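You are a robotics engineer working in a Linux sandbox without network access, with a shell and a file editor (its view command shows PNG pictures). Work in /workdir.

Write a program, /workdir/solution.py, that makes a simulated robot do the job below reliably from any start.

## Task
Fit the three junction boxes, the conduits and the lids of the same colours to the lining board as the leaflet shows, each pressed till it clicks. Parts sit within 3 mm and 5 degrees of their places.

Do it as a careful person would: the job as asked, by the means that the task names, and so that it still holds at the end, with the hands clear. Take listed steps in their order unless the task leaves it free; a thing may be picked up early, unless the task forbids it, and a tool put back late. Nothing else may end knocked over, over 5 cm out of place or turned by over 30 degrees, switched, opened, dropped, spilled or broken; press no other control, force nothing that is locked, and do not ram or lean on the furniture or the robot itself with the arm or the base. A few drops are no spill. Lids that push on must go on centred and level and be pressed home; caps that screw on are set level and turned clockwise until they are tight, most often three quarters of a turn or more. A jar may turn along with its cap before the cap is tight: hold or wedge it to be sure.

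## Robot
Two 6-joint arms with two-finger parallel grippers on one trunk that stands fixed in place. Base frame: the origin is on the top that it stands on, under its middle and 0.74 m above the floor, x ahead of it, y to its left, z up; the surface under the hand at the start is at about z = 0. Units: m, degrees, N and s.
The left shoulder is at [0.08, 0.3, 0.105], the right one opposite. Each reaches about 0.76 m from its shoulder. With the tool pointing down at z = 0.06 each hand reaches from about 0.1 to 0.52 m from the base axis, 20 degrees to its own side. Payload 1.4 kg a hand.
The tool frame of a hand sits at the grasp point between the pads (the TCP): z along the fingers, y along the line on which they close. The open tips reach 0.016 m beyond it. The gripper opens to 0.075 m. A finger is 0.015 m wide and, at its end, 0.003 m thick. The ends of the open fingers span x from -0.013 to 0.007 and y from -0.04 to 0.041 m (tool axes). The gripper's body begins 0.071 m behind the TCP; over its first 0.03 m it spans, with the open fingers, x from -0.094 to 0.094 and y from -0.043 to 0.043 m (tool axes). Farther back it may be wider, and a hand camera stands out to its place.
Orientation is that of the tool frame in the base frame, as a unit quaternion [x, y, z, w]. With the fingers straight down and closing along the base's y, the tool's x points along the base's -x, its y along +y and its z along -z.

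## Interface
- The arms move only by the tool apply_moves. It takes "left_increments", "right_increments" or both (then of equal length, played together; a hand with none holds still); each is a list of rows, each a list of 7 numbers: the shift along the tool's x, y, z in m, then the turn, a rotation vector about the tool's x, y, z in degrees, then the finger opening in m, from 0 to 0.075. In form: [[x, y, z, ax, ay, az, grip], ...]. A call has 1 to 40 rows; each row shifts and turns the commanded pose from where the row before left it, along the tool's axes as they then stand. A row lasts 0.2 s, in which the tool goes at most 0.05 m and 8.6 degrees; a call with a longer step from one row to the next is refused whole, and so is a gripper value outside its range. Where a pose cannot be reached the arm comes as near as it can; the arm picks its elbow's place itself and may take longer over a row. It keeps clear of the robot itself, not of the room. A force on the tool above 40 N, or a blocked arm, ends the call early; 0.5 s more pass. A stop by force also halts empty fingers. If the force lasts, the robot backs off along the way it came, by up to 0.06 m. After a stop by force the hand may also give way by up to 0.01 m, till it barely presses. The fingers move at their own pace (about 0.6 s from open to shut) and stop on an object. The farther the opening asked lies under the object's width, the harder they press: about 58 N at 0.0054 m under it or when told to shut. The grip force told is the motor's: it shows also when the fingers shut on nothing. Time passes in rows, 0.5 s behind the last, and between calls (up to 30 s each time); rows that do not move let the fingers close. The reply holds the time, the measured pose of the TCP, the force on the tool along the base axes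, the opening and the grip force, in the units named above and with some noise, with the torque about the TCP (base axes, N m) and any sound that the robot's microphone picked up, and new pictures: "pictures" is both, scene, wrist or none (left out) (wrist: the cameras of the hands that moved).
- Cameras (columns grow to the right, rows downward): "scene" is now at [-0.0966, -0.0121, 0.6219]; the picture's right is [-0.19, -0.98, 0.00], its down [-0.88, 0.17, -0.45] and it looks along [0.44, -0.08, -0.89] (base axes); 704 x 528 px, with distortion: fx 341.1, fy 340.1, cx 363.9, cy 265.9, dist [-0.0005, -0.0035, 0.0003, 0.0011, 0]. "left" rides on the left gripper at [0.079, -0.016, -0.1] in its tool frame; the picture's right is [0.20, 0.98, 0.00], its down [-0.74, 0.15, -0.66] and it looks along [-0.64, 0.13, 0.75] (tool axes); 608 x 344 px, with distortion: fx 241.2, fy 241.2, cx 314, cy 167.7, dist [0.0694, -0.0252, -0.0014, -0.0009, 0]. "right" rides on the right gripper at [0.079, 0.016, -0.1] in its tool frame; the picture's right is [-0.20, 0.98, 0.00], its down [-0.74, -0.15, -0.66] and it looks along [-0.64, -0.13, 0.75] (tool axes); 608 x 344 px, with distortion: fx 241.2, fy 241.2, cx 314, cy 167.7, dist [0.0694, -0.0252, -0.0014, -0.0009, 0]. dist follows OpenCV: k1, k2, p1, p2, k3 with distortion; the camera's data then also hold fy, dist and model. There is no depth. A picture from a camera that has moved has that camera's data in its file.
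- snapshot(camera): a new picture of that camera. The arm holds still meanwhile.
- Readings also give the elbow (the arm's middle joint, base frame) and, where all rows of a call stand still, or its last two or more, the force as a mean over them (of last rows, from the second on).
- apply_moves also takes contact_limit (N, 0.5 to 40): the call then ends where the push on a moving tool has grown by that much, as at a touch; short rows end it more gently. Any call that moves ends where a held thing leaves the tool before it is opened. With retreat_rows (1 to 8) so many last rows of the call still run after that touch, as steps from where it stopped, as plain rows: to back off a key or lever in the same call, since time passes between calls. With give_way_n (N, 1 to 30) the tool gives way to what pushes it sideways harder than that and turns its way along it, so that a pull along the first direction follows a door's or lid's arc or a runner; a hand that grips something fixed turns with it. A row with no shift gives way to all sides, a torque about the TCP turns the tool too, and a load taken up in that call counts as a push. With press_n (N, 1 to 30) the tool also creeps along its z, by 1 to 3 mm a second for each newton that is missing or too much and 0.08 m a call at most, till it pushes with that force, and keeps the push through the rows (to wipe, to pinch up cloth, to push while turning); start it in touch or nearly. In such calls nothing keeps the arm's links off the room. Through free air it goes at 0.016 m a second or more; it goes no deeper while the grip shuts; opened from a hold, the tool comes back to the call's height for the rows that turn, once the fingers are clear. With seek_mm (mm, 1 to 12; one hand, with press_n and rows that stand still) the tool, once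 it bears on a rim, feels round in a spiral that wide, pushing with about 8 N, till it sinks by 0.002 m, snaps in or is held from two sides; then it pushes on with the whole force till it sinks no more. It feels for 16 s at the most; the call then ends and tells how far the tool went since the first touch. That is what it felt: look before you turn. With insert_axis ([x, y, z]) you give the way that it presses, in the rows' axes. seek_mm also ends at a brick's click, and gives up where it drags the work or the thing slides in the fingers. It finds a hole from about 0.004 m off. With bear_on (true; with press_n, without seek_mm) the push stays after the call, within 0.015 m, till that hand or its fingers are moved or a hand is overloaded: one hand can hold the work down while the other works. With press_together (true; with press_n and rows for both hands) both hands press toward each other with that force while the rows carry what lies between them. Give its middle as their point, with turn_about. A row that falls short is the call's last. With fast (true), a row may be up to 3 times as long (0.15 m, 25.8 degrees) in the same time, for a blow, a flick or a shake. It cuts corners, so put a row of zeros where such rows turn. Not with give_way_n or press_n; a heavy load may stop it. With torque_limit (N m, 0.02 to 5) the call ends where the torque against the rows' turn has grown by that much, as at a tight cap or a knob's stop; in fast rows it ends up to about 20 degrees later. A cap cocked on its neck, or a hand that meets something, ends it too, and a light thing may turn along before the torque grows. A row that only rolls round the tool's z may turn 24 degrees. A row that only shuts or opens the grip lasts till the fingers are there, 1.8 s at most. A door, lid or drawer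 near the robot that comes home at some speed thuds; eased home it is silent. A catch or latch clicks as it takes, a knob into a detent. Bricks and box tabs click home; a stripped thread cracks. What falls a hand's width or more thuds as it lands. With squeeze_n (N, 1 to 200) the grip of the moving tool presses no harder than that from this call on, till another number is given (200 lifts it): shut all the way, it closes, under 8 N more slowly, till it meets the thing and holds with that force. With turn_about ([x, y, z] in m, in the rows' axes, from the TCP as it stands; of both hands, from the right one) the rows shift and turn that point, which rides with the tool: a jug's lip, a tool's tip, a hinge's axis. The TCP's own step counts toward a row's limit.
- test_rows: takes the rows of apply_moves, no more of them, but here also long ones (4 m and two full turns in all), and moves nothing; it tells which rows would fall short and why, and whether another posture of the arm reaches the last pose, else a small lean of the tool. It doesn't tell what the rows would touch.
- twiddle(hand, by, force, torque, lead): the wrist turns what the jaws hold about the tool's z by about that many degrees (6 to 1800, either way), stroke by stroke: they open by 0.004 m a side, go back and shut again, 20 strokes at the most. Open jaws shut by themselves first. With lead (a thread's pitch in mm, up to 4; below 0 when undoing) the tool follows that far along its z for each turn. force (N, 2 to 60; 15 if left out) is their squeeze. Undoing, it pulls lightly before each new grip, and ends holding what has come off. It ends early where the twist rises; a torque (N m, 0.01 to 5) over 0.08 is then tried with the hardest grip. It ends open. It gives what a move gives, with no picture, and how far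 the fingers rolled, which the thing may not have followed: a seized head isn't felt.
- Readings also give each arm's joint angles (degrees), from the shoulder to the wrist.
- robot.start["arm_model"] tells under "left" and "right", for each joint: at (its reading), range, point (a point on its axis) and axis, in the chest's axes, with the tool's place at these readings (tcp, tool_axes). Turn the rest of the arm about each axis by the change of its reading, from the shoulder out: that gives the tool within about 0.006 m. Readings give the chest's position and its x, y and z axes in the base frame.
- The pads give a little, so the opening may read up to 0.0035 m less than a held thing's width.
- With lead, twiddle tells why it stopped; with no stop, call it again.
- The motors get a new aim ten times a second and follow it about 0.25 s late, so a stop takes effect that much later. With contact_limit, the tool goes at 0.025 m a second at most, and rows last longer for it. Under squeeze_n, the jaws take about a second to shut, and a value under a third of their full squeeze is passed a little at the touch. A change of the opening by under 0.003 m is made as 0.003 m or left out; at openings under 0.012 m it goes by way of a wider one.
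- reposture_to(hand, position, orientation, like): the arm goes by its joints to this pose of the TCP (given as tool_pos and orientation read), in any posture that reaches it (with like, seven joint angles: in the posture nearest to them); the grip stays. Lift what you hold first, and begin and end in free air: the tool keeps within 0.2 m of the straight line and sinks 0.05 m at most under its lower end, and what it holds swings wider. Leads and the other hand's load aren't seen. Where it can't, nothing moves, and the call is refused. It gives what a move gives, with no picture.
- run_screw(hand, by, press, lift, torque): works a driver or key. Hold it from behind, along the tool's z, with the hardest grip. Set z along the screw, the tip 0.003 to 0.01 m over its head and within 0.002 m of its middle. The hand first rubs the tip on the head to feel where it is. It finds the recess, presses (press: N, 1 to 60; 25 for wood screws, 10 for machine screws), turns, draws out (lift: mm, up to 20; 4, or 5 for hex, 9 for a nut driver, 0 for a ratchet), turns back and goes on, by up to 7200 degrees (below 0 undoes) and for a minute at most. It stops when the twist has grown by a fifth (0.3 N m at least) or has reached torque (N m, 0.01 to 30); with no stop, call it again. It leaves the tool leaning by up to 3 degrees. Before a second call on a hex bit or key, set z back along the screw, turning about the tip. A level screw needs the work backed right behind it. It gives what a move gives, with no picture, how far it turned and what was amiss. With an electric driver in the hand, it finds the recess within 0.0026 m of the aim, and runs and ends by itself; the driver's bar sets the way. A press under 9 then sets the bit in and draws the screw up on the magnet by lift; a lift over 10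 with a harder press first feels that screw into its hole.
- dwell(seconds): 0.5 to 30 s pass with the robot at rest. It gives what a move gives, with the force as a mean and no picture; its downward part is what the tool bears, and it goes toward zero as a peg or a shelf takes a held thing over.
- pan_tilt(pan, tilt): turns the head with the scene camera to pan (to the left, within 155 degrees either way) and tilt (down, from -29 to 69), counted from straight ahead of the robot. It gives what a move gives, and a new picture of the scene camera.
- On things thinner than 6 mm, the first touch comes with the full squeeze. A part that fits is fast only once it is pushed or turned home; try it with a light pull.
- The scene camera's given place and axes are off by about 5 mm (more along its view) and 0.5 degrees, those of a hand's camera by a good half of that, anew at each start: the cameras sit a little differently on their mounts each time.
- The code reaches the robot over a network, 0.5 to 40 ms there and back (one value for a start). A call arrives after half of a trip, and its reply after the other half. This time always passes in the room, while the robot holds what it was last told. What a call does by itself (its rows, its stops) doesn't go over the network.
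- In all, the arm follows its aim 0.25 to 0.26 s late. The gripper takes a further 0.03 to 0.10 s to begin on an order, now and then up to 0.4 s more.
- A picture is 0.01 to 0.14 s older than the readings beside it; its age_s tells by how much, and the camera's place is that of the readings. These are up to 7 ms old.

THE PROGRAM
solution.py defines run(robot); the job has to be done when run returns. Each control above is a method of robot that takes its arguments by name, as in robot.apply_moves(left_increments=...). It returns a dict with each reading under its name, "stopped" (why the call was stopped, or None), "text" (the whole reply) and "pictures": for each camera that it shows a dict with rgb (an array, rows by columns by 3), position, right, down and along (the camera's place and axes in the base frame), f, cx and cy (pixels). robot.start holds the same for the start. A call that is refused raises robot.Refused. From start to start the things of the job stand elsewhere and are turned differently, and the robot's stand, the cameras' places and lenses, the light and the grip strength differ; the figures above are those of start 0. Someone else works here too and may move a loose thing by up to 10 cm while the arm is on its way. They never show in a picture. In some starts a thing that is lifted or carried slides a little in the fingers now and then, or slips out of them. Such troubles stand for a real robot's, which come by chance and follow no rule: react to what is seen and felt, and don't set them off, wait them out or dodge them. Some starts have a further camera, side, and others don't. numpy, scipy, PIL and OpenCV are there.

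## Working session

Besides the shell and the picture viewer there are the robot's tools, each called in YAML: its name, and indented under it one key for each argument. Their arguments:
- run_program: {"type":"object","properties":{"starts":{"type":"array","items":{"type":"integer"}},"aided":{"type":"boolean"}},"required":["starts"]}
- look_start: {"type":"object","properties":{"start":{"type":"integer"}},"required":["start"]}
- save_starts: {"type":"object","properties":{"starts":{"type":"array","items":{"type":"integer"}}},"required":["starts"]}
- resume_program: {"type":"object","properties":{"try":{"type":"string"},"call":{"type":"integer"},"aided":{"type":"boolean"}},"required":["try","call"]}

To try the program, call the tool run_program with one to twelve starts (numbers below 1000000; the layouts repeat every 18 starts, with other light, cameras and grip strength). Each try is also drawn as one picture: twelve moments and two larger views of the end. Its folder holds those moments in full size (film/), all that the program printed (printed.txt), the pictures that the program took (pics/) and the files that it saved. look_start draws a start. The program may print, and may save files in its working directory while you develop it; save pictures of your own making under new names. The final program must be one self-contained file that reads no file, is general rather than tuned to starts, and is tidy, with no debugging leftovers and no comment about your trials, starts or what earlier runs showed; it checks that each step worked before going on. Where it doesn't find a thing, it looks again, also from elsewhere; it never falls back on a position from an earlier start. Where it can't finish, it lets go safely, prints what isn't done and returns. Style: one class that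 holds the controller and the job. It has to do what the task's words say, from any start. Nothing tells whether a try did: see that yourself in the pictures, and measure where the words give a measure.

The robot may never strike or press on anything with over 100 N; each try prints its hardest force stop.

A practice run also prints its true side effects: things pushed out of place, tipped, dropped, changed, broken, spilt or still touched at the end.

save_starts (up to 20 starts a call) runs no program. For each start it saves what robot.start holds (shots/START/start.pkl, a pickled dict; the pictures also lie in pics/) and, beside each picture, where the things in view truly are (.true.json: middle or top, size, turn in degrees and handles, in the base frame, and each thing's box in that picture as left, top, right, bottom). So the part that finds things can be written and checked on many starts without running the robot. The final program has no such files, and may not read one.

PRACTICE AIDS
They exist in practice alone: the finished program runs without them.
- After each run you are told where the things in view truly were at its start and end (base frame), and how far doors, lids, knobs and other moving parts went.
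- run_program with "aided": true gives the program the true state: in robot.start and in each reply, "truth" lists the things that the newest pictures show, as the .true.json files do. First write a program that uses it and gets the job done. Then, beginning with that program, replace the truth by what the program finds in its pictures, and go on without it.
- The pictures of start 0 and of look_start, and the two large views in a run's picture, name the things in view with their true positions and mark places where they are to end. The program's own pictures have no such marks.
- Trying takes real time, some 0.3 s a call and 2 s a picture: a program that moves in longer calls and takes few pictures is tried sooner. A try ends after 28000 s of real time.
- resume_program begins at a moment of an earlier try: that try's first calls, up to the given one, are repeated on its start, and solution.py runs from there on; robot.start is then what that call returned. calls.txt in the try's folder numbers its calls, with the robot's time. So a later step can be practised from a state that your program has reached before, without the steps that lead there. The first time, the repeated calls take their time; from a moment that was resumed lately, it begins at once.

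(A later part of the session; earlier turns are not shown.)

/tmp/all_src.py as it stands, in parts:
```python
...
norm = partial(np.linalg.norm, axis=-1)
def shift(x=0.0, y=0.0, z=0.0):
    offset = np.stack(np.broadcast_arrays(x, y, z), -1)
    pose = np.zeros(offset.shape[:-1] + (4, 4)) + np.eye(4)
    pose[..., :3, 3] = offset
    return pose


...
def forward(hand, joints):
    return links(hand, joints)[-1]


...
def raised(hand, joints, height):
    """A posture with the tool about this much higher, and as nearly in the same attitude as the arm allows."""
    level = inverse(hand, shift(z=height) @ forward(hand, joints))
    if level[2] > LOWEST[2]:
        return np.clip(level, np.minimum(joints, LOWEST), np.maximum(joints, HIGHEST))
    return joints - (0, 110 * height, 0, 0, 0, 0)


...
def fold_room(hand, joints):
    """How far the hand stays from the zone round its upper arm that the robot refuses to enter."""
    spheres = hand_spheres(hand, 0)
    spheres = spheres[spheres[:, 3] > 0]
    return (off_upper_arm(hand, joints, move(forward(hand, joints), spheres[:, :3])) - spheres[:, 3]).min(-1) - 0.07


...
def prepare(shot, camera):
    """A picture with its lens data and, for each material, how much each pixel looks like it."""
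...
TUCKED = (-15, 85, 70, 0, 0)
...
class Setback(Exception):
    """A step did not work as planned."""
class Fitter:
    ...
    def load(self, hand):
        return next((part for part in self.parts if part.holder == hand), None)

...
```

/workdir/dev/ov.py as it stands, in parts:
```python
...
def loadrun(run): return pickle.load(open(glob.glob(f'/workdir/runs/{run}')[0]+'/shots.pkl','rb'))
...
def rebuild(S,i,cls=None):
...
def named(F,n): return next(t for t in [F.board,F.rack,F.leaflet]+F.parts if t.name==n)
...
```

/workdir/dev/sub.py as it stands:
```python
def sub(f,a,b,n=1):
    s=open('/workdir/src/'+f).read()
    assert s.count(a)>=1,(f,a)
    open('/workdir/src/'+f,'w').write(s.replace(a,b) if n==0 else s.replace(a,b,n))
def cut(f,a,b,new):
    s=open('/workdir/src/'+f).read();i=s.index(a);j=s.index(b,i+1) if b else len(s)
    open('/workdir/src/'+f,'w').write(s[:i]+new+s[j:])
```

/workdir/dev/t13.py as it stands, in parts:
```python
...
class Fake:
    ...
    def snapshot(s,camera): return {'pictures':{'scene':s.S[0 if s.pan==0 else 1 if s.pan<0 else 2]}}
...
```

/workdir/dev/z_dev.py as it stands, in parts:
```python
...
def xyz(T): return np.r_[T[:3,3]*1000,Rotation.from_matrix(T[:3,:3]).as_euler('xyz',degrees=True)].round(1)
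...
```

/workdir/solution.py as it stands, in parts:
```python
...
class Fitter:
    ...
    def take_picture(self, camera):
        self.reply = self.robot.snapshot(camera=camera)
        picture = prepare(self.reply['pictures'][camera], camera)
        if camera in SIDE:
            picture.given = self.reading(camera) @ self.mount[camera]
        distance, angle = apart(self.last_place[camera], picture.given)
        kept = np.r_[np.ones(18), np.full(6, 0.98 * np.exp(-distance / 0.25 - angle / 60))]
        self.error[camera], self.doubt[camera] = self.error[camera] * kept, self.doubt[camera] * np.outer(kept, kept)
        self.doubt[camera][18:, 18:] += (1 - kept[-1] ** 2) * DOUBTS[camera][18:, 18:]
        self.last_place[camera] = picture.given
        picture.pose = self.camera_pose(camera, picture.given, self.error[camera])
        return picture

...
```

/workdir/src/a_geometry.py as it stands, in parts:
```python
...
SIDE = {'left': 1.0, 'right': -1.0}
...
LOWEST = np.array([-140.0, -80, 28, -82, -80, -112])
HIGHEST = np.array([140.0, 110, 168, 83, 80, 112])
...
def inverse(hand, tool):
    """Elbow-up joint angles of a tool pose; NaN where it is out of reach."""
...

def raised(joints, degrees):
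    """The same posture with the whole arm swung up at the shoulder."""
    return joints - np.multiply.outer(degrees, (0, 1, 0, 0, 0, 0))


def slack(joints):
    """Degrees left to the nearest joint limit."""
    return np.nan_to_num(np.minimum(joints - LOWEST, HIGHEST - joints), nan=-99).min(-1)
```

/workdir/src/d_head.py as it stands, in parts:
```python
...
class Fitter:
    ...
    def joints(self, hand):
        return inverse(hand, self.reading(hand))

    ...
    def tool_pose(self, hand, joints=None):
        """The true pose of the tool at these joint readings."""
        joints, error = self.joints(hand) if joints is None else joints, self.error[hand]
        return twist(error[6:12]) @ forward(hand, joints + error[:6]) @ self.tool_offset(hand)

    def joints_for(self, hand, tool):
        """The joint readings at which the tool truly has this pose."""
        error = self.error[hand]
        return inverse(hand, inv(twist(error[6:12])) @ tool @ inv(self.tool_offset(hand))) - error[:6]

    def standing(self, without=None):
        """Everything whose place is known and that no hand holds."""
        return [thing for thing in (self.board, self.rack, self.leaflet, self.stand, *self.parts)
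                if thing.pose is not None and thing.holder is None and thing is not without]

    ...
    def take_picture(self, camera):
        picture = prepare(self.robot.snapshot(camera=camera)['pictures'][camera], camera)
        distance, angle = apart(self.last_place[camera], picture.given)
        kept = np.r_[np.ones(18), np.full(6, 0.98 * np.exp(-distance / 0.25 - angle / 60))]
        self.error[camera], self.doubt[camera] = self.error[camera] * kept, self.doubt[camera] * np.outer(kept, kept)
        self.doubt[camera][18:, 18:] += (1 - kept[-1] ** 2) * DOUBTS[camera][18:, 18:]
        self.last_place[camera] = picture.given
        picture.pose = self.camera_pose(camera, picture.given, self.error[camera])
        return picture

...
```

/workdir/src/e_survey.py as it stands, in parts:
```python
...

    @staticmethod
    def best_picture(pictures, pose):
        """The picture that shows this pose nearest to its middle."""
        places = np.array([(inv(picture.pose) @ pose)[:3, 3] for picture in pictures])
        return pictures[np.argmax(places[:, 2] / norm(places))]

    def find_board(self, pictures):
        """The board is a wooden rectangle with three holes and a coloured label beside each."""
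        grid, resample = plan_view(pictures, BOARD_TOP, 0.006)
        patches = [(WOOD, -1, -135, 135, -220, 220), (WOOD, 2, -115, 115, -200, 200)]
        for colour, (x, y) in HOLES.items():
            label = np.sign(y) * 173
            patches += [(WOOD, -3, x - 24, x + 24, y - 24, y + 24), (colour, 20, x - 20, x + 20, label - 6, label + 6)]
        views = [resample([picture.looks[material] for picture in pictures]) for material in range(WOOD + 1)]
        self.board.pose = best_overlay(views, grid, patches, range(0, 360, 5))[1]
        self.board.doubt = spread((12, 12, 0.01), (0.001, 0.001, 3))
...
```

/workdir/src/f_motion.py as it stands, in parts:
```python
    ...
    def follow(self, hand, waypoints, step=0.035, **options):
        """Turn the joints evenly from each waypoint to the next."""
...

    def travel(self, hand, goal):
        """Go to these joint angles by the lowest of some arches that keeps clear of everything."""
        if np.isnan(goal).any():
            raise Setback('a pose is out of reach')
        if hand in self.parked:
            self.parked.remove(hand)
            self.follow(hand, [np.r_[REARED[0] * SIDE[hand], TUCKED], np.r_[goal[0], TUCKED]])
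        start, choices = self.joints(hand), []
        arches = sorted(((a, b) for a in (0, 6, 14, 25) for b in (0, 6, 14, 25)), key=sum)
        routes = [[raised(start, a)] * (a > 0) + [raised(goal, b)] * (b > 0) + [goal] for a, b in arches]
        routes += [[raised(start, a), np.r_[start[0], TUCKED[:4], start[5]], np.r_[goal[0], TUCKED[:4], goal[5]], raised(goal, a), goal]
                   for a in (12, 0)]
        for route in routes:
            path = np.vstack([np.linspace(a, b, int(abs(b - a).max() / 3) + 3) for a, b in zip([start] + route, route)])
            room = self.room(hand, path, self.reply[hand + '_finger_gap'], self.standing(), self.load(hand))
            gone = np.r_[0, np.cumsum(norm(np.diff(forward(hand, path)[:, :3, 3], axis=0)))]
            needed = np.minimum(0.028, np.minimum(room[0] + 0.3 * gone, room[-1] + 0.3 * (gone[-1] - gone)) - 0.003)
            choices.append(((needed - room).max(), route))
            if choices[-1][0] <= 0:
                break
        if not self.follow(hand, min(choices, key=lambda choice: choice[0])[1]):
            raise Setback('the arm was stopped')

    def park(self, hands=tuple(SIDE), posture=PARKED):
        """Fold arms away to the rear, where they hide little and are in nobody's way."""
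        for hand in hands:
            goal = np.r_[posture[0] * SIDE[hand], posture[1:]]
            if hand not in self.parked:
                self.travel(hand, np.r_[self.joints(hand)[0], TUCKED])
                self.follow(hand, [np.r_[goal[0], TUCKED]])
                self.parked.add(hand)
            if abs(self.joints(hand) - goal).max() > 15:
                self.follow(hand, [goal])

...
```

```bash
cd /workdir/dev; python3 - <<'E'
from sub import *
sub('d_head.py',"""        self.reply = self.robot.snapshot(camera=camera)
        picture = prepare(self.reply['pictures'][camera], camera)
""","""        picture = prepare(self.robot.snapshot(camera=camera)['pictures'][camera], camera)
""")
E
cat > t75.py <<'E'
from ov import *
np.set_printoptions(precision=1)
for run,i in (('029_start34',8),('030_start44',8),('030_start46',8),('030_start47',8),('030_start52',8)):
    S=loadrun(run)
    held=[n for n,t in S[i]['state']['things'].items() if t.get('holder')]
    F,p=rebuild(S,i-1);h=p.camera;q0=F.joints(h)
    F,p=rebuild(S,i);t=named(F,held[0]);goal=F.joints(h)
    start=F.joints_for(h,shift(z=-0.2*t.hover)@F.tool_pose(h,q0));hand=h
    print(run,h,start,goal,xyz(F.tool_pose(h,start)),xyz(F.tool_pose(h,goal)))
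    for a,b in ((0,0),(0.05,0.05),(0.08,0.08),(0.12,0.12),(0.17,0.17)):
        route=[raised(hand, start, a)] * (a > 0) + [raised(hand, goal, b)] * (b > 0) + [goal]
        path = np.vstack([np.linspace(a_, b_, int(abs(b_ - a_).max() / 3) + 3) for a_, b_ in zip([start] + route, route)])
        gone = np.r_[0, np.cumsum(norm(np.diff(forward(hand, path)[:, :3, 3], axis=0)))]
        room=F.room(hand,path,t.width,F.standing(),t)
        needed = np.minimum(0.028, np.minimum(room[0] + 0.3 * gone, room[-1] + 0.3 * (gone[-1] - gone)) - 0.003)
        k=(needed-room).argmax()
        who={x.name:round(1000*F.room(hand,path[k:k+1],t.width,[x],t)[0]) for x in F.standing()}
        print('  ',a,b,'short %.1f at %d/%d'%(1000*(needed-room)[k],k,len(path)),'room',round(1000*room[k]),'fold',round(1000*fold_room(hand,path[k:k+1])[0]),{n:v for n,v in who.items() if v<max(who.values())},path[k])
E
OMP_NUM_THREADS=1 python3 t75.py
```

```text
029_start34 right [18.8 28.6 77.8 67.1 -0.3 94.5] [ 76.8  14.7 100.4  58.5  -0.1 -34.5] [ 475.6 -214.5   79.  -178.8   -0.   -64.2] [ 120.4   -2.5   62.7  179.4   -0.  -135.1]
   0 0 short 33.4 at 16/45 room -5 fold 149 {'board': -5} [39.9 23.5 86.  64.  -0.2 47.6]
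   0.05 0.05 short 13.7 at 40/58 room 14 fold 91 {'board': 14} [62.3 17.5 84.1 72.  -0.1 -2.2]
   0.08 0.08 short 13.3 at 57/64 room 15 fold 129 {'stand': 15} [ 76.8  14.1  87.4  72.1  -0.1 -34.5]
   0.12 0.12 short 15.6 at 63/74 room 12 fold 120 {'stand': 12} [ 76.8  15.8  73.9  80.8  -0.1 -34.5]
   0.17 0.17 short 14.0 at 68/73 room 14 fold 147 {'stand': 14} [ 76.8  16.3  89.3  64.   -0.1 -34.5]
030_start44 right [ 24.8   7.9 107.3  56.8   0.8   1.6] [85.4 28.4 80.5 64.2  5.8 44.7] [ 323.9 -173.8   71.9 -180.     6.9 -149.2] [ 105.2   94.5   64.  -179.4    7.3  -45.1]
   0 0 short 30.6 at 11/23 room -3 fold 112 {'board': -3} [55.1 18.1 93.9 60.5  3.3 23.2]
   0.05 0.05 short 12.0 at 21/35 room 16 fold 109 {'board': 16} [66.1 21.6 77.9 73.2  4.2 31. ]
   0.08 0.08 short 15.0 at 31/41 room 13 fold 111 {'stand': 13} [85.4 30.  59.7 83.   5.8 44.7]
   0.12 0.12 short 17.0 at 34/50 room 11 fold 111 {'stand': 11} [85.4 35.  42.  83.   5.8 44.7]
   0.17 0.17 short 17.0 at 40/50 room 11 fold 153 {'stand': 11} [85.4  9.7 80.5 64.2  5.8 44.7]
030_start46 right [ 27.1   4.9 110.2  64.3  -4.  -82. ] [83.8 28.7 80.1 62.1  4.3  5.1] [ 304.5 -142.2   73.9 -179.4    7.   125.8] [ 101.2   92.    63.9 -179.7    7.9  -90.3]
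   0 0 short 33.1 at 18/32 room -5 fold 138 {'board': -5} [ 60.   18.7  92.7  63.    0.8 -31.5]
   0.05 0.05 short 8.8 at 39/44 room 19 fold 106 {'stand': 19} [83.8 28.9 70.8 71.3  4.3  5.1]
   0.08 0.08 short 9.8 at 42/50 room 18 fold 87 {'stand': 18} [83.8 30.2 61.8 78.9  4.3  5.1]
   0.12 0.12 short 11.5 at 43/59 room 17 fold 74 {'stand': 17} [83.8 35.5 41.2 83.   4.3  5.1]
   0.17 0.17 short 11.5 at 55/59 room 17 fold 125 {'stand': 17} [83.8 21.7 80.1 62.1  4.3  5.1]
030_start47 right [-24.8   2.5 112.6  56.1  -3.3 -29.7] [ 86.  -14.1 128.9  56.    7.   53.6] [ 319.2 -396.2   74.5 -179.9    6.5  120.9] [ 103.1 -101.9   63.6 -179.5    7.9  -44.6]
   0 0 short 32.4 at 17/39 room -4 fold 38 {'board': -4} [ 24.8  -5.  119.9  56.1   1.3   7.6]
   0.05 0.05 short 12.1 at 28/51 room 16 fold 42 {'board': 16} [ 39.4  -8.2 111.5  67.6   2.7  18.5]
   0.08 0.08 short 7.4 at 51/57 room 21 fold 77 {'stand': 21} [ 86.  -14.5 117.7  67.5   7.   53.6]
   0.12 0.12 short 10.4 at 55/63 room 18 fold 85 {'stand': 18} [ 86.  -13.3 110.8  73.2   7.   53.6]
   0.17 0.17 short 28.9 at 60/74 room -1 fold 113 {'stand': -1} [86.  -9.8 93.1 77.9  7.  53.6]
030_start52 right [18.9 28.7 78.  66.8 -0.6 94.8] [ 76.8  15.6  99.1  59.9  -0.2 -34.1] [ 471.8 -216.9   78.5 -178.8    0.1  -63.8] [ 118.7   -4.7   64.4 -179.9   -0.5 -134.8]
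   0 0 short 33.6 at 35/45 room -6 fold 107 {'board': -6, 'green box': 21} [65.  18.3 94.8 61.3 -0.3 -7.7]
   0.05 0.05 short 16.5 at 40/58 room 12 fold 90 {'board': 12} [62.4 18.3 83.1 72.9 -0.3 -1.9]
   0.08 0.08 short 14.2 at 58/64 room 14 fold 129 {'stand': 14} [ 76.8  15.3  88.1  71.2  -0.2 -34.1]
   0.12 0.12 short 17.2 at 61/74 room 11 fold 115 {'stand': 11} [ 76.8  17.1  69.6  83.   -0.2 -34.1]
   0.17 0.17 short 15.5 at 68/73 room 12 fold 146 {'stand': 12} [ 76.8  17.4  87.7  65.   -0.2 -34.1]
```

```bash
cd /workdir/dev; python3 - <<'E'
from sub import *
cut('f_motion.py',"        for route in routes:\n","    def park(",'''        for route in routes:
            path = np.vstack([np.linspace(a, b, int(abs(b - a).max() / 3) + 3) for a, b in zip([start] + route, route)])
            room = self.room(hand, path, self.reply[hand + '_finger_gap'], self.standing(), self.load(hand))
            places = forward(hand, path)[:, :3, 3]
            gone = np.r_[0, np.cumsum(norm(np.diff(places * (1, 1, 0.2), axis=0)))]
            needed = np.minimum(0.028, np.minimum(room[0] + 0.3 * gone, room[-1] + 0.3 * (gone[-1] - gone)) - 0.003)
            lacking = max((needed - room).max(), 0)
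            choices.append((lacking + 0.04 * places[:, 2].max(), route))
            if not lacking:
                break
        if not self.follow(hand, min(choices, key=lambda choice: choice[0])[1]):
            raise Setback('the arm was stopped')

''')
E
OMP_NUM_THREADS=1 python3 t73.py
```

```text
box 77
[[ 38.5  83.8 113.9 142.8 243.6]
 [  0.2   0.8   1.9  10.8  23.1]
 [  0.4  19.8  30.   30.   30. ]
 [  6.   11.   18.   29.   45. ]
 [  0.    0.    0.1   0.8   1. ]]
conduit 54
[[105.5 111.5 132.  242.9 267. ]
 [  0.5   1.1   2.2  19.8  31. ]
 [ 18.7  27.2  30.   30.   30. ]
 [ 10.   16.   20.   34.7  40. ]
 [  0.    0.1   0.3   0.7   1.1]]
lid 53
[[ 35.1 125.9 132.  214.7 262.2]
 [  0.2   0.6   1.3  16.9  38.4]
 [ 11.3  27.6  30.   30.   30. ]
 [  8.   11.   17.   31.8  43. ]
 [  0.    0.    0.1   0.6   0.8]]
[('029_start32', 55), ('029_start32', 61), ('029_start32', 66), ('029_start35', 58), ('029_start35', 65), ('029_start39', 23), ('029_start39', 54), ('029_start41', 43), ('030_start43', 30), ('030_start44', 50), ('030_start45', 40), ('030_start46', 43), ('030_start47', 21), ('030_start48', 34), ('030_start48', 49), ('030_start50', 59), ('030_start50', 65), ('030_start51', 46)]
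```

```bash
cd /workdir/dev; sed -i "s/for run,i in .*/for run,i in (('029_start32', 55), ('029_start35', 58), ('029_start39', 23), ('029_start41', 43), ('030_start43', 30), ('030_start44', 50), ('030_start45', 40), ('030_start46', 43), ('030_start47', 21), ('030_start48', 34), ('030_start50', 59), ('030_start51', 46)):/; s/np.diff(forward(hand, path)\[:, :3, 3\], axis=0)/np.diff(forward(hand, path)[:, :3, 3]*(1,1,.2), axis=0)/; s/((0,0),(0.05,0.05),/((0.05,0.05),/; s/print(run,h,/print(run,t.name,h,/" t75.py; OMP_NUM_THREADS=1 python3 t75.py | sed 's/  */ /g'
```

```text
029_start32 medium conduit left [ 23.3 17.5 98.2 58.9 -0.8 -25.3] [-53.2 -3.2 107.5 62.5 3.5 -39.7] [357.4 438.5 61.7 179.7 6.2 180. ] [254.4 96.4 125.1 169.5 8.6 88.6]
 0.05 0.05 short 30.4 at 11/41 room -2 fold 96 {'leaflet': -2} [ 9.1 12.8 89.6 70.7 -0. -28. ]
 0.08 0.08 short 17.9 at 13/46 room 10 fold 87 {'leaflet': 10} [ 9.1 13.4 82.1 77.6 -0. -28. ]
 0.12 0.12 short 13.1 at 17/54 room 15 fold 83 {'leaflet': 15} [ 9.1 15.6 70. 83. -0. -28. ]
 0.17 0.17 short 26.4 at 24/69 room 2 fold 86 {'leaflet': 2} [ 9.1 22.2 48.4 83. -0. -28. ]
029_start35 orange lid right [-8.3 50.1 51.8 42.1 9.4 5.3] [ 58.9 -0.8 110.9 35.8 -6.6 -13.7] [ 635.9 -362.2 71.5 178.9 40.3 -177.6] [ 254.4 20.7 126. -179.4 38.4 -134. ]
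 0.05 0.05 short 36.7 at 14/40 room -9 fold 162 {'leaflet': -9} [ 5.7 42.3 47.4 54.6 6.1 1.4]
 0.08 0.08 short 24.6 at 9/39 room 3 fold 189 {'leaflet': 3} [ 2.9 34.4 58.4 44.1 6.7 2.1]
 0.12 0.12 short 8.7 at 11/45 room 19 fold 188 {'leaflet': 19} [ 2.9 31.2 56.4 45.7 6.7 2.1]
 0.17 0.17 short -2.0 at 1/54 room 30 fold 191 {} [-8.3 47.7 51.8 42.1 9.4 5.3]
029_start39 green box right [ 1.7 -13.9 127.4 65. 5.5 49.5] [ 71.8 -12.5 129.3 58.9 -3.2 -24. ] [ 239.4 -309.2 76.2 -179.8 6.9 -131.2] [ 97.3 -103.6 61. -179.4 8.1 -134.9]
 0.05 0.05 short 21.2 at 21/39 room 7 fold 7 {} [ 42.1 -14.3 118. 73.2 0.5 7.1]
 0.08 0.08 short 14.4 at 24/45 room 14 fold 14 {} [ 42.1 -13.9 110.8 79.8 0.5 7.1]
 0.12 0.12 short -2.0 at 1/51 room 30 fold 50 {} [ 1.7 -13.7 124.8 66.7 5.5 49.5]
 0.17 0.17 short -2.0 at 1/61 room 30 fold 52 {} [ 1.7 -13.5 124.6 66.1 5.5 49.5]
029_start41 long conduit left [ 55.5 43.1 60. 51.2 -8.4 -20.9] [ -6.1 0.4 105.2 58.6 -23.5 -85. ] [ 366.1 710.2 55.5 180. 22.8 -145.3] [387.5 245.6 118.4 169.2 22.9 85.5]
 0.05 0.05 short 38.9 at 20/39 room -11 fold 167 {'leaflet': -11} [ 23.4 22.3 70. 67.3 -16.3 -54.4]
 0.08 0.08 short 37.7 at 17/38 room -10 fold 170 {'leaflet': -10} [ 23.4 17.8 72.8 64.7 -16.3 -54.4]
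 0.12 0.12 short 32.7 at 19/45 room -5 fold 167 {'leaflet': -5} [ 23.4 17.6 65.6 67.8 -16.3 -54.4]
 0.17 0.17 short 20.4 at 21/55 room 8 fold 167 {'leaflet': 8} [ 23.4 19.5 52.7 67.8 -16.3 -54.4]
030_start43 short conduit left [ 48.1 48.8 50.9 60.3 -17.6 -42.5] [-44.5 6.8 98.3 57.2 13.5 40.5] [ 423.3 668.3 53.5 180. 23.9 -175.4] [314.1 73.1 117.8 179.3 22.2 179.2]
 0.05 0.05 short 24.0 at 21/49 room 4 fold 105 {'leaflet': 4} [ 13.4 36.5 50.9 73.4 -6. -11.4]
 0.08 0.08 short 12.7 at 17/48 room 15 fold 128 {'leaflet': 15} [ 13.4 28.5 60.6 66.2 -6. -11.4]
 0.12 0.12 short -1.8 at 19/55 room 30 fold 120 {} [ 13.4 27.3 55.1 68.8 -6. -11.4]
 0.17 0.17 short -2.0 at 1/68 room 30 fold 175 {} [ 48.1 46.4 50.9 60.3 -17.6 -42.5]
030_start44 orange lid right [-11. 18.8 102.4 18.2 9.9 6.7] [68.5 37.8 57.4 42. 4.4 0.5] [ 519.3 -360.2 66. 178.5 40.1 -176.9] [ 251.5 226.8 135. -179.6 40.6 -104.4]
 0.05 0.05 short 32.9 at 18/45 room -5 fold 191 {'leaflet': -5} [23.1 28.1 69. 41.5 7.5 4.1]
 0.08 0.08 short 21.9 at 20/42 room 6 fold 194 {'leaflet': 6} [23.1 21.7 74.6 38.5 7.5 4.1]
 0.12 0.12 short 0.0 at 23/47 room 28 fold 190 {'leaflet': 28} [23.1 20.2 68.8 43.8 7.5 4.1]
 0.17 0.17 short -2.0 at 1/54 room 30 fold 205 {} [-11. 18.9 99.6 20.9 9.9 6.7]
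030_start45 medium conduit left [ -0.4 15.7 104.6 35.7 -2.3 0.8] [-49.8 -12. 116. 49.7 -9.3 -37.8] [ 437.7 295. 47.6 -179.7 22.3 177.8] [244.7 87.1 124. 168.9 22.8 85.9]
 0.05 0.05 short 38.7 at 10/32 room -11 fold 129 {'board': 26, 'leaflet': -11} [-11.4 8.1 97.5 49.9 -3.9 -7.8]
 0.08 0.08 short 39.0 at 11/36 room -11 fold 127 {'leaflet': -11} [-8.6 9.6 90.2 55.8 -3.5 -5.7]
 0.12 0.12 short 37.2 at 14/45 room -9 fold 119 {'leaflet': -9} [-5.9 12.1 79.2 64.4 -3.1 -3.5]
 0.17 0.17 short 30.1 at 18/56 room -2 fold 95 {'leaflet': -2} [-3.1 17.2 61.9 76.3 -2.7 -1.4]
030_start46 long conduit left [ 35.9 31.3 79.2 69. -6.5 -58.8] [-34. 7.8 96.8 66.4 -0.9 -54.6] [361.3 553.1 57. 179.5 8. 154.8] [344.6 141.7 124. 169.5 7.2 88.6]
 0.05 0.05 short 39.0 at 11/39 room -11 fold 141 {'leaflet': -11} [ 21.9 26.6 71.4 79.8 -5.4 -58. ]
 0.08 0.08 short 38.9 at 15/45 room -11 fold 134 {'leaflet': -11} [ 19.1 27.1 63.2 83. -5.2 -57.8]
 0.12 0.12 short 38.9 at 21/56 room -11 fold 134 {'leaflet': -11} [ 19.1 31.5 46.6 83. -5.2 -57.8]
 0.17 0.17 short 10.7 at 13/44 room 17 fold 163 {'leaflet': 17} [ 24.7 8.8 82. 68.5 -5.6 -58.2]
030_start47 blue box right [-5. 49.6 47.7 56.8 24. 44.6] [ 73.4 -12. 131. 26.4 10.5 18.4] [ 603.7 -305.6 68.2 177.8 31.3 -141. ] [140.5 -11.9 63.7 179.7 31.2 -90.1]
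 0.05 0.05 short 40.4 at 9/39 room -12 fold 181 {'leaflet': -12} [ 9. 33.7 60.8 53.5 21.6 40. ]
 0.08 0.08 short 39.0 at 10/43 room -11 fold 180 {'leaflet': -11} [ 9. 31. 59.6 54.7 21.6 40. ]
 0.12 0.12 short 38.6 at 11/48 room -11 fold 179 {'leaflet': -11} [ 6.2 29.4 55.8 56.4 22.1 40.9]
 0.17 0.17 short 27.4 at 13/54 room 1 fold 177 {'leaflet': 1} [ 6.2 25.2 53.7 58. 22.1 40.9]
030_start48 green box right [ 72.3 -14.6 126.7 63.5 -13.5 -74.2] [ 38.5 31.5 65.9 70.4 -9.5 -40.3] [ 111.1 -102.8 78.1 -179.9 14.7 -179.3] [ 385.2 -39. 115.8 179.9 16.2 -179.6]
 0.05 0.05 short 10.4 at 10/39 room 18 fold 124 {'stand': 18} [ 66.6 -6.7 104.5 76.4 -12.8 -68.5]
 0.08 0.08 short 15.4 at 14/53 room 13 fold 133 {'stand': 13} [ 66.2 -4.3 94.1 81.9 -12.7 -68.1]
 0.12 0.12 short 16.8 at 14/33 room 11 fold 140 {'stand': 11} [ 67.1 -7.5 92.5 81.1 -12.8 -69. ]
 0.17 0.17 short 36.1 at 17/41 room -8 fold 150 {'stand': -8} [ 72.3 -7.6 81.1 83. -13.5 -74.2]
030_start50 long conduit left [44.1 31.4 80.5 60.4 1.1 -7. ] [-32. 14.3 89.1 63.4 -0.2 -60.8] [ 333.7 577.6 48.3 -179.6 6.9 -140.5] [389.2 135.8 122.9 169.5 7.2 88.6]
 0.05 0.05 short 39.0 at 21/41 room -11 fold 120 {'leaflet': -11} [ 1.8 22.3 73.3 73.5 0.4 -36.9]
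 0.08 0.08 short 38.5 at 23/47 room -11 fold 100 {'leaflet': -11} [ 4.6 24.5 64. 81. 0.4 -34.9]
 0.12 0.12 short 39.0 at 28/58 room -11 fold 94 {'leaflet': -11} [ 4.6 29.2 47.2 83. 0.4 -34.9]
 0.17 0.17 short 22.7 at 21/46 room 5 fold 134 {'leaflet': 5} [ 10.3 5.1 84.3 61.7 0.5 -30.9]
030_start51 orange lid right [-44.8 48.2 51.7 48. 7.1 4.5] [ 58.3 -0.5 104.7 65.6 -28.6 -73.7] [ 464.9 -681.9 69.1 178.8 32. 144.1] [ 254. -68.2 129.4 -179.7 31.9 165.5]
 0.05 0.05 short 36.1 at 21/53 room -8 fold 142 {'leaflet': -8} [-10.4 35.4 51.7 68. -4.8 -21.6]
 0.08 0.08 short 32.8 at 16/52 room -5 fold 166 {'leaflet': -5} [-13.3 28. 61.4 58.7 -3.8 -19.4]
 0.12 0.12 short 26.0 at 18/58 room 2 fold 166 {'leaflet': 2} [-13.3 26.1 57.1 58.7 -3.8 -19.4]
 0.17 0.17 short 10.4 at 20/69 room 18 fold 166 {'leaflet': 18} [-13.3 25.2 49.1 58.7 -3.8 -19.4]
```

```bash
cd /workdir/dev; python3 - <<'E'
from sub import *
cut('a_geometry.py',"def raised(","def slack(",'''def raised(hand, joints, height, radius=1.0):
    """A posture with the tool about this much higher and drawn in to this radius, as nearly in the same attitude as can be."""
    tool = forward(hand, joints)
    out = tool[:2, 3] - (0.06, 0.3 * SIDE[hand])
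    level = inverse(hand, shift(*out * min(0, radius / norm(out) - 1), height) @ tool)
    if level[2] > LOWEST[2]:
        return np.clip(level, np.minimum(joints, LOWEST), np.maximum(joints, HIGHEST))
    return joints - (0, 110 * height, 0, 0, 0, 0)


''')
cut('f_motion.py',"        start, choices = self.joints(hand), []\n","            path = np.vstack(",'''        start, choices = self.joints(hand), []
        for route in self.routes(hand, start, goal):
''')
sub('f_motion.py','''    def travel(self, hand, goal):
        """Go to these joint angles by the lowest of some arches that keeps clear of everything."""
''','''    @staticmethod
    def routes(hand, start, goal):
        """Waypoints from one posture to another: ever higher arches, also drawn in, and at last with the arm tucked up."""
        heights = (0, 0.025, 0.05, 0.08, 0.12, 0.17)
        arches = [*product(heights, heights, [1.0]), *product(heights[2:], heights[2:], (0.33, 0.25))]
        for a, b, radius in sorted(arches, key=lambda arch: sum(arch[:2]) + max(arch[:2]) + 0.1 * (1 - arch[2])):
            drawn_in = [raised(hand, start, a, radius), raised(hand, goal, b, radius)] * (radius < 1)
            yield [raised(hand, start, a)] * (a > 0) + drawn_in + [raised(hand, goal, b)] * (b > 0) + [goal]
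        tucked = [np.r_[end[0], TUCKED[:4], end[5]] for end in (start, goal)]
        for height in (0.05, 0):
            yield [raised(hand, start, height), *tucked, raised(hand, goal, height), goal]

    def travel(self, hand, goal):
        """Go to these joint angles by the first route that keeps clear of everything, or else by the best."""
''')
E
OMP_NUM_THREADS=1 python3 t73.py
```

```text
box 77
[[ 38.5  84.  115.8 138.  247.3]
 [  0.2   0.8   1.7   7.5  18.1]
 [ 12.8  24.   30.   30.   30. ]
 [  6.   11.6  18.   29.8  45. ]
 [  0.    0.    0.1   1.3   2. ]]
conduit 54
[[105.5 112.6 133.3 165.6 261.9]
 [  0.4   0.9   1.7   5.4  20.4]
 [ 18.7  27.2  30.   30.   30. ]
 [ 10.   16.   21.   33.4  43. ]
 [  0.    0.1   0.2   0.4   2. ]]
lid 53
[[ 35.1 125.9 132.  179.  192.6]
 [  0.2   0.6   1.2   8.1  28.5]
 [ 11.3  27.8  30.   30.   30. ]
 [  8.   11.   17.   34.4  41. ]
 [  0.    0.    0.1   0.5   1.6]]
[('029_start39', 23), ('029_start40', 25), ('030_start45', 40)]
```

```bash
cd /workdir; ./mk r3
```

```text
(no output)
```

run_program:
  starts: [42,53,43,46,48,50]
  aided: true

```text
start 42: the program ran to its end; ended at 708 s after 328 calls; force stops 0; side effects: none; picture: runs/032_start42/film.png
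truly, at the start (base frame, m): junction box middle [0.314, -0.243, 0.027], turned 86.0 degrees; box lid middle [0.35, -0.07, 0.014], turned 44.0 degrees; junction box middle [0.551, -0.225, 0.027], turned -167.0 degrees; box lid middle [0.144, -0.161, 0.014], turned -46.0 degrees; junction box middle [0.16, -0.051, 0.027], turned 176.0 degrees; box lid middle [0.12, 0.104, 0.014], turned 170.0 degrees; long conduit middle [0.357, 0.7, 0.01], turned -6.0 degrees; medium conduit middle [0.36, 0.544, 0.022], turned 0.0 degrees; short conduit middle [0.472, 0.242, 0.01], turned 3.0 degrees; leaflet middle [0.639, 0.246, 0.133], turned -90.0 degrees
truly, at the end (base frame, m): junction box middle [0.255, 0.33, 0.056], turned -90.0 degrees; box lid middle [0.255, 0.33, 0.09], turned -179.0 degrees; junction box middle [0.255, 0.07, 0.056], turned -90.0 degrees; box lid middle [0.255, 0.07, 0.09], turned 0.0 degrees; junction box middle [0.395, 0.07, 0.056], turned -90.0 degrees; box lid middle [0.395, 0.07, 0.09], turned -180.0 degrees; long conduit middle [0.395, 0.234, 0.064], turned -90.0 degrees; medium conduit middle [0.255, 0.2, 0.064], turned -90.0 degrees; short conduit middle [0.325, 0.07, 0.064], turned 90.0 degrees
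All parts are fitted.

start 53: the program ran to its end; ended at 762 s after 346 calls; force stops 0; side effects: none; picture: runs/032_start53/film.png
truly, at the start (base frame, m): junction box middle [0.491, -0.351, 0.027], turned 65.0 degrees; box lid middle [0.641, -0.359, 0.014], turned -42.0 degrees; junction box middle [0.131, -0.463, 0.027], turned -120.0 degrees; junction box middle [0.205, -0.37, 0.027], turned -164.0 degrees; box lid middle [0.276, -0.602, 0.014], turned -70.0 degrees; long conduit middle [0.343, 0.364, 0.01], turned 179.0 degrees; medium conduit middle [0.331, 0.306, 0.022], turned 180.0 degrees; short conduit middle [0.266, 0.129, 0.01], turned -101.0 degrees; insulating tape middle [0.71, 0.4, 0.01], turned -90.0 degrees; leaflet middle [0.63, -0.021, 0.133], turned -84.0 degrees
truly, at the end (base frame, m): junction box middle [0.255, 0.03, 0.056], turned -90.0 degrees; box lid middle [0.255, 0.03, 0.09], turned 0.0 degrees; junction box middle [0.255, -0.23, 0.056], turned -90.0 degrees; box lid middle [0.255, -0.23, 0.09], turned -90.0 degrees; junction box middle [0.395, -0.23, 0.056], turned -90.0 degrees; box lid middle [0.395, -0.23, 0.09], turned 0.0 degrees; long conduit middle [0.395, -0.066, 0.064], turned 90.0 degrees; medium conduit middle [0.255, -0.1, 0.064], turned 90.0 degrees; short conduit middle [0.325, -0.23, 0.064], turned -90.0 degrees
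All parts are fitted.

start 43: the program ran to its end; ended at 858 s after 427 calls; force stops 0; side effects: sb box blue on the floor; picture: runs/032_start43/film.png
truly, at the start (base frame, m): junction box middle [0.116, -0.04, 0.027], turned 66.0 degrees; box lid middle [0.501, -0.182, 0.014], turned -16.0 degrees; junction box middle [0.474, -0.072, 0.027], turned 171.0 degrees; box lid middle [0.3, -0.196, 0.014], turned -107.0 degrees; junction box middle [0.339, -0.106, 0.027], turned -17.0 degrees; box lid middle [0.399, -0.226, 0.014], turned 75.0 degrees; long conduit middle [0.36, 0.606, 0.022], turned 0.0 degrees; medium conduit middle [0.445, 0.444, 0.01], turned 8.0 degrees; short conduit middle [0.433, 0.666, 0.01], turned 94.0 degrees; leaflet middle [0.611, 0.188, 0.133], turned -89.0 degrees
truly, at the end (base frame, m): junction box middle [0.255, 0.33, 0.056], turned -90.0 degrees; box lid middle [0.501, -0.182, 0.014], turned -16.0 degrees; box lid middle [0.3, -0.196, 0.014], turned -107.0 degrees; junction box middle [0.339, -0.106, 0.027], turned -17.0 degrees; box lid middle [0.399, -0.226, 0.014], turned 75.0 degrees; long conduit middle [0.36, 0.606, 0.022], turned 0.0 degrees; medium conduit middle [0.445, 0.444, 0.01], turned 8.0 degrees; short conduit middle [0.433, 0.666, 0.01], turned 94.0 degrees
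SETBACK #24 orange box it is not where it was seen
SETBACK #101 blue box it is not where it was seen
SETBACK #147 blue box it is not to be seen
SETBACK #193 blue box it is not to be seen
SETBACK #239 blue box it is not to be seen
SETBACK #285 blue box it is not to be seen
SETBACK #331 blue box it is not to be seen
SETBACK #377 blue box it is not to be seen
SETBACK #423 blue box it is not to be seen
Not done: blue box, green box, short conduit, medium conduit, long conduit, orange lid, blue lid, green lid

start 46: the program ran to its end; ended at 787 s after 350 calls; force stops 0; side effects: none; picture: runs/032_start46/film.png
truly, at the start (base frame, m): junction box middle [0.304, -0.144, 0.027], turned 35.0 degrees; box lid middle [0.301, -0.384, 0.014], turned 32.0 degrees; junction box middle [0.449, -0.364, 0.027], turned -102.0 degrees; box lid middle [0.181, -0.258, 0.014], turned -33.0 degrees; junction box middle [0.125, -0.094, 0.027], turned -7.0 degrees; box lid middle [0.451, -0.252, 0.014], turned 4.0 degrees; long conduit middle [0.367, 0.55, 0.01], turned 154.0 degrees; medium conduit middle [0.31, 0.444, 0.022], turned 0.0 degrees; short conduit middle [0.222, 0.335, 0.01], turned 62.0 degrees; leaflet middle [0.542, 0.19, 0.133], turned -84.0 degrees; insulating tape middle [0.66, 0.6, 0.01], turned -90.0 degrees
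truly, at the end (base frame, m): junction box middle [0.205, 0.23, 0.056], turned -90.0 degrees; box lid middle [0.205, 0.23, 0.09], turned -180.0 degrees; junction box middle [0.205, -0.03, 0.056], turned -90.0 degrees; box lid middle [0.205, -0.03, 0.09], turned 180.0 degrees; junction box middle [0.345, -0.03, 0.056], turned -90.0 degrees; box lid middle [0.345, -0.03, 0.09], turned 0.0 degrees; long conduit middle [0.345, 0.134, 0.064], turned 90.0 degrees; medium conduit middle [0.205, 0.1, 0.064], turned -90.0 degrees; short conduit middle [0.275, -0.03, 0.064], turned 90.0 degrees
All parts are fitted.

start 48: the program ran to its end; ended at 696 s after 310 calls; force stops 0; side effects: none; picture: runs/032_start48/film.png
truly, at the start (base frame, m): junction box middle [0.065, -0.126, 0.027], turned -156.0 degrees; box lid middle [0.209, -0.259, 0.014], turned -17.0 degrees; junction box middle [0.416, -0.226, 0.027], turned 111.0 degrees; box lid middle [0.446, -0.342, 0.014], turned 1.0 degrees; junction box middle [0.323, -0.194, 0.027], turned 171.0 degrees; box lid middle [0.535, -0.216, 0.014], turned -135.0 degrees; long conduit middle [0.311, 0.58, 0.01], turned 11.0 degrees; medium conduit middle [0.357, 0.341, 0.01], turned 0.0 degrees; short conduit middle [0.36, 0.384, 0.022], turned -90.0 degrees; leaflet middle [0.566, 0.061, 0.133], turned -88.0 degrees
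truly, at the end (base frame, m): junction box middle [0.255, 0.23, 0.056], turned -90.0 degrees; box lid middle [0.255, 0.23, 0.09], turned 90.0 degrees; junction box middle [0.255, -0.03, 0.056], turned -90.0 degrees; box lid middle [0.255, -0.03, 0.09], turned 90.0 degrees; junction box middle [0.395, -0.03, 0.056], turned -90.0 degrees; box lid middle [0.395, -0.03, 0.09], turned -90.0 degrees; long conduit middle [0.395, 0.134, 0.064], turned -90.0 degrees; medium conduit middle [0.255, 0.1, 0.064], turned -90.0 degrees; short conduit middle [0.325, -0.03, 0.064], turned -90.0 degrees
All parts are fitted.

start 50: the program ran to its end; ended at 767 s after 340 calls; force stops 0; side effects: none; picture: runs/032_start50/film.png
truly, at the start (base frame, m): junction box middle [0.345, -0.18, 0.027], turned -152.0 degrees; box lid middle [0.566, -0.281, 0.014], turned 176.0 degrees; junction box middle [0.519, -0.186, 0.027], turned 46.0 degrees; box lid middle [0.158, 0.039, 0.014], turned -60.0 degrees; junction box middle [0.386, -0.352, 0.027], turned -152.0 degrees; box lid middle [0.044, -0.138, 0.014], turned 2.0 degrees; long conduit middle [0.346, 0.589, 0.01], turned -140.0 degrees; medium conduit middle [0.36, 0.444, 0.022], turned 0.0 degrees; short conduit middle [0.27, 0.36, 0.016], turned 90.0 degrees; leaflet middle [0.553, 0.148, 0.133], turned -84.0 degrees
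truly, at the end (base frame, m): junction box middle [0.255, 0.23, 0.056], turned -90.0 degrees; box lid middle [0.255, 0.23, 0.09], turned -89.0 degrees; junction box middle [0.255, -0.03, 0.056], turned -90.0 degrees; box lid middle [0.255, -0.03, 0.09], turned -90.0 degrees; junction box middle [0.395, -0.03, 0.056], turned -90.0 degrees; box lid middle [0.395, -0.03, 0.09], turned -1.0 degrees; long conduit middle [0.395, 0.134, 0.064], turned 90.0 degrees; medium conduit middle [0.255, 0.1, 0.064], turned -90.0 degrees; short conduit middle [0.325, -0.03, 0.063], turned 90.0 degrees
SETBACK #86 blue box it is not where it was seen
All parts are fitted.
```

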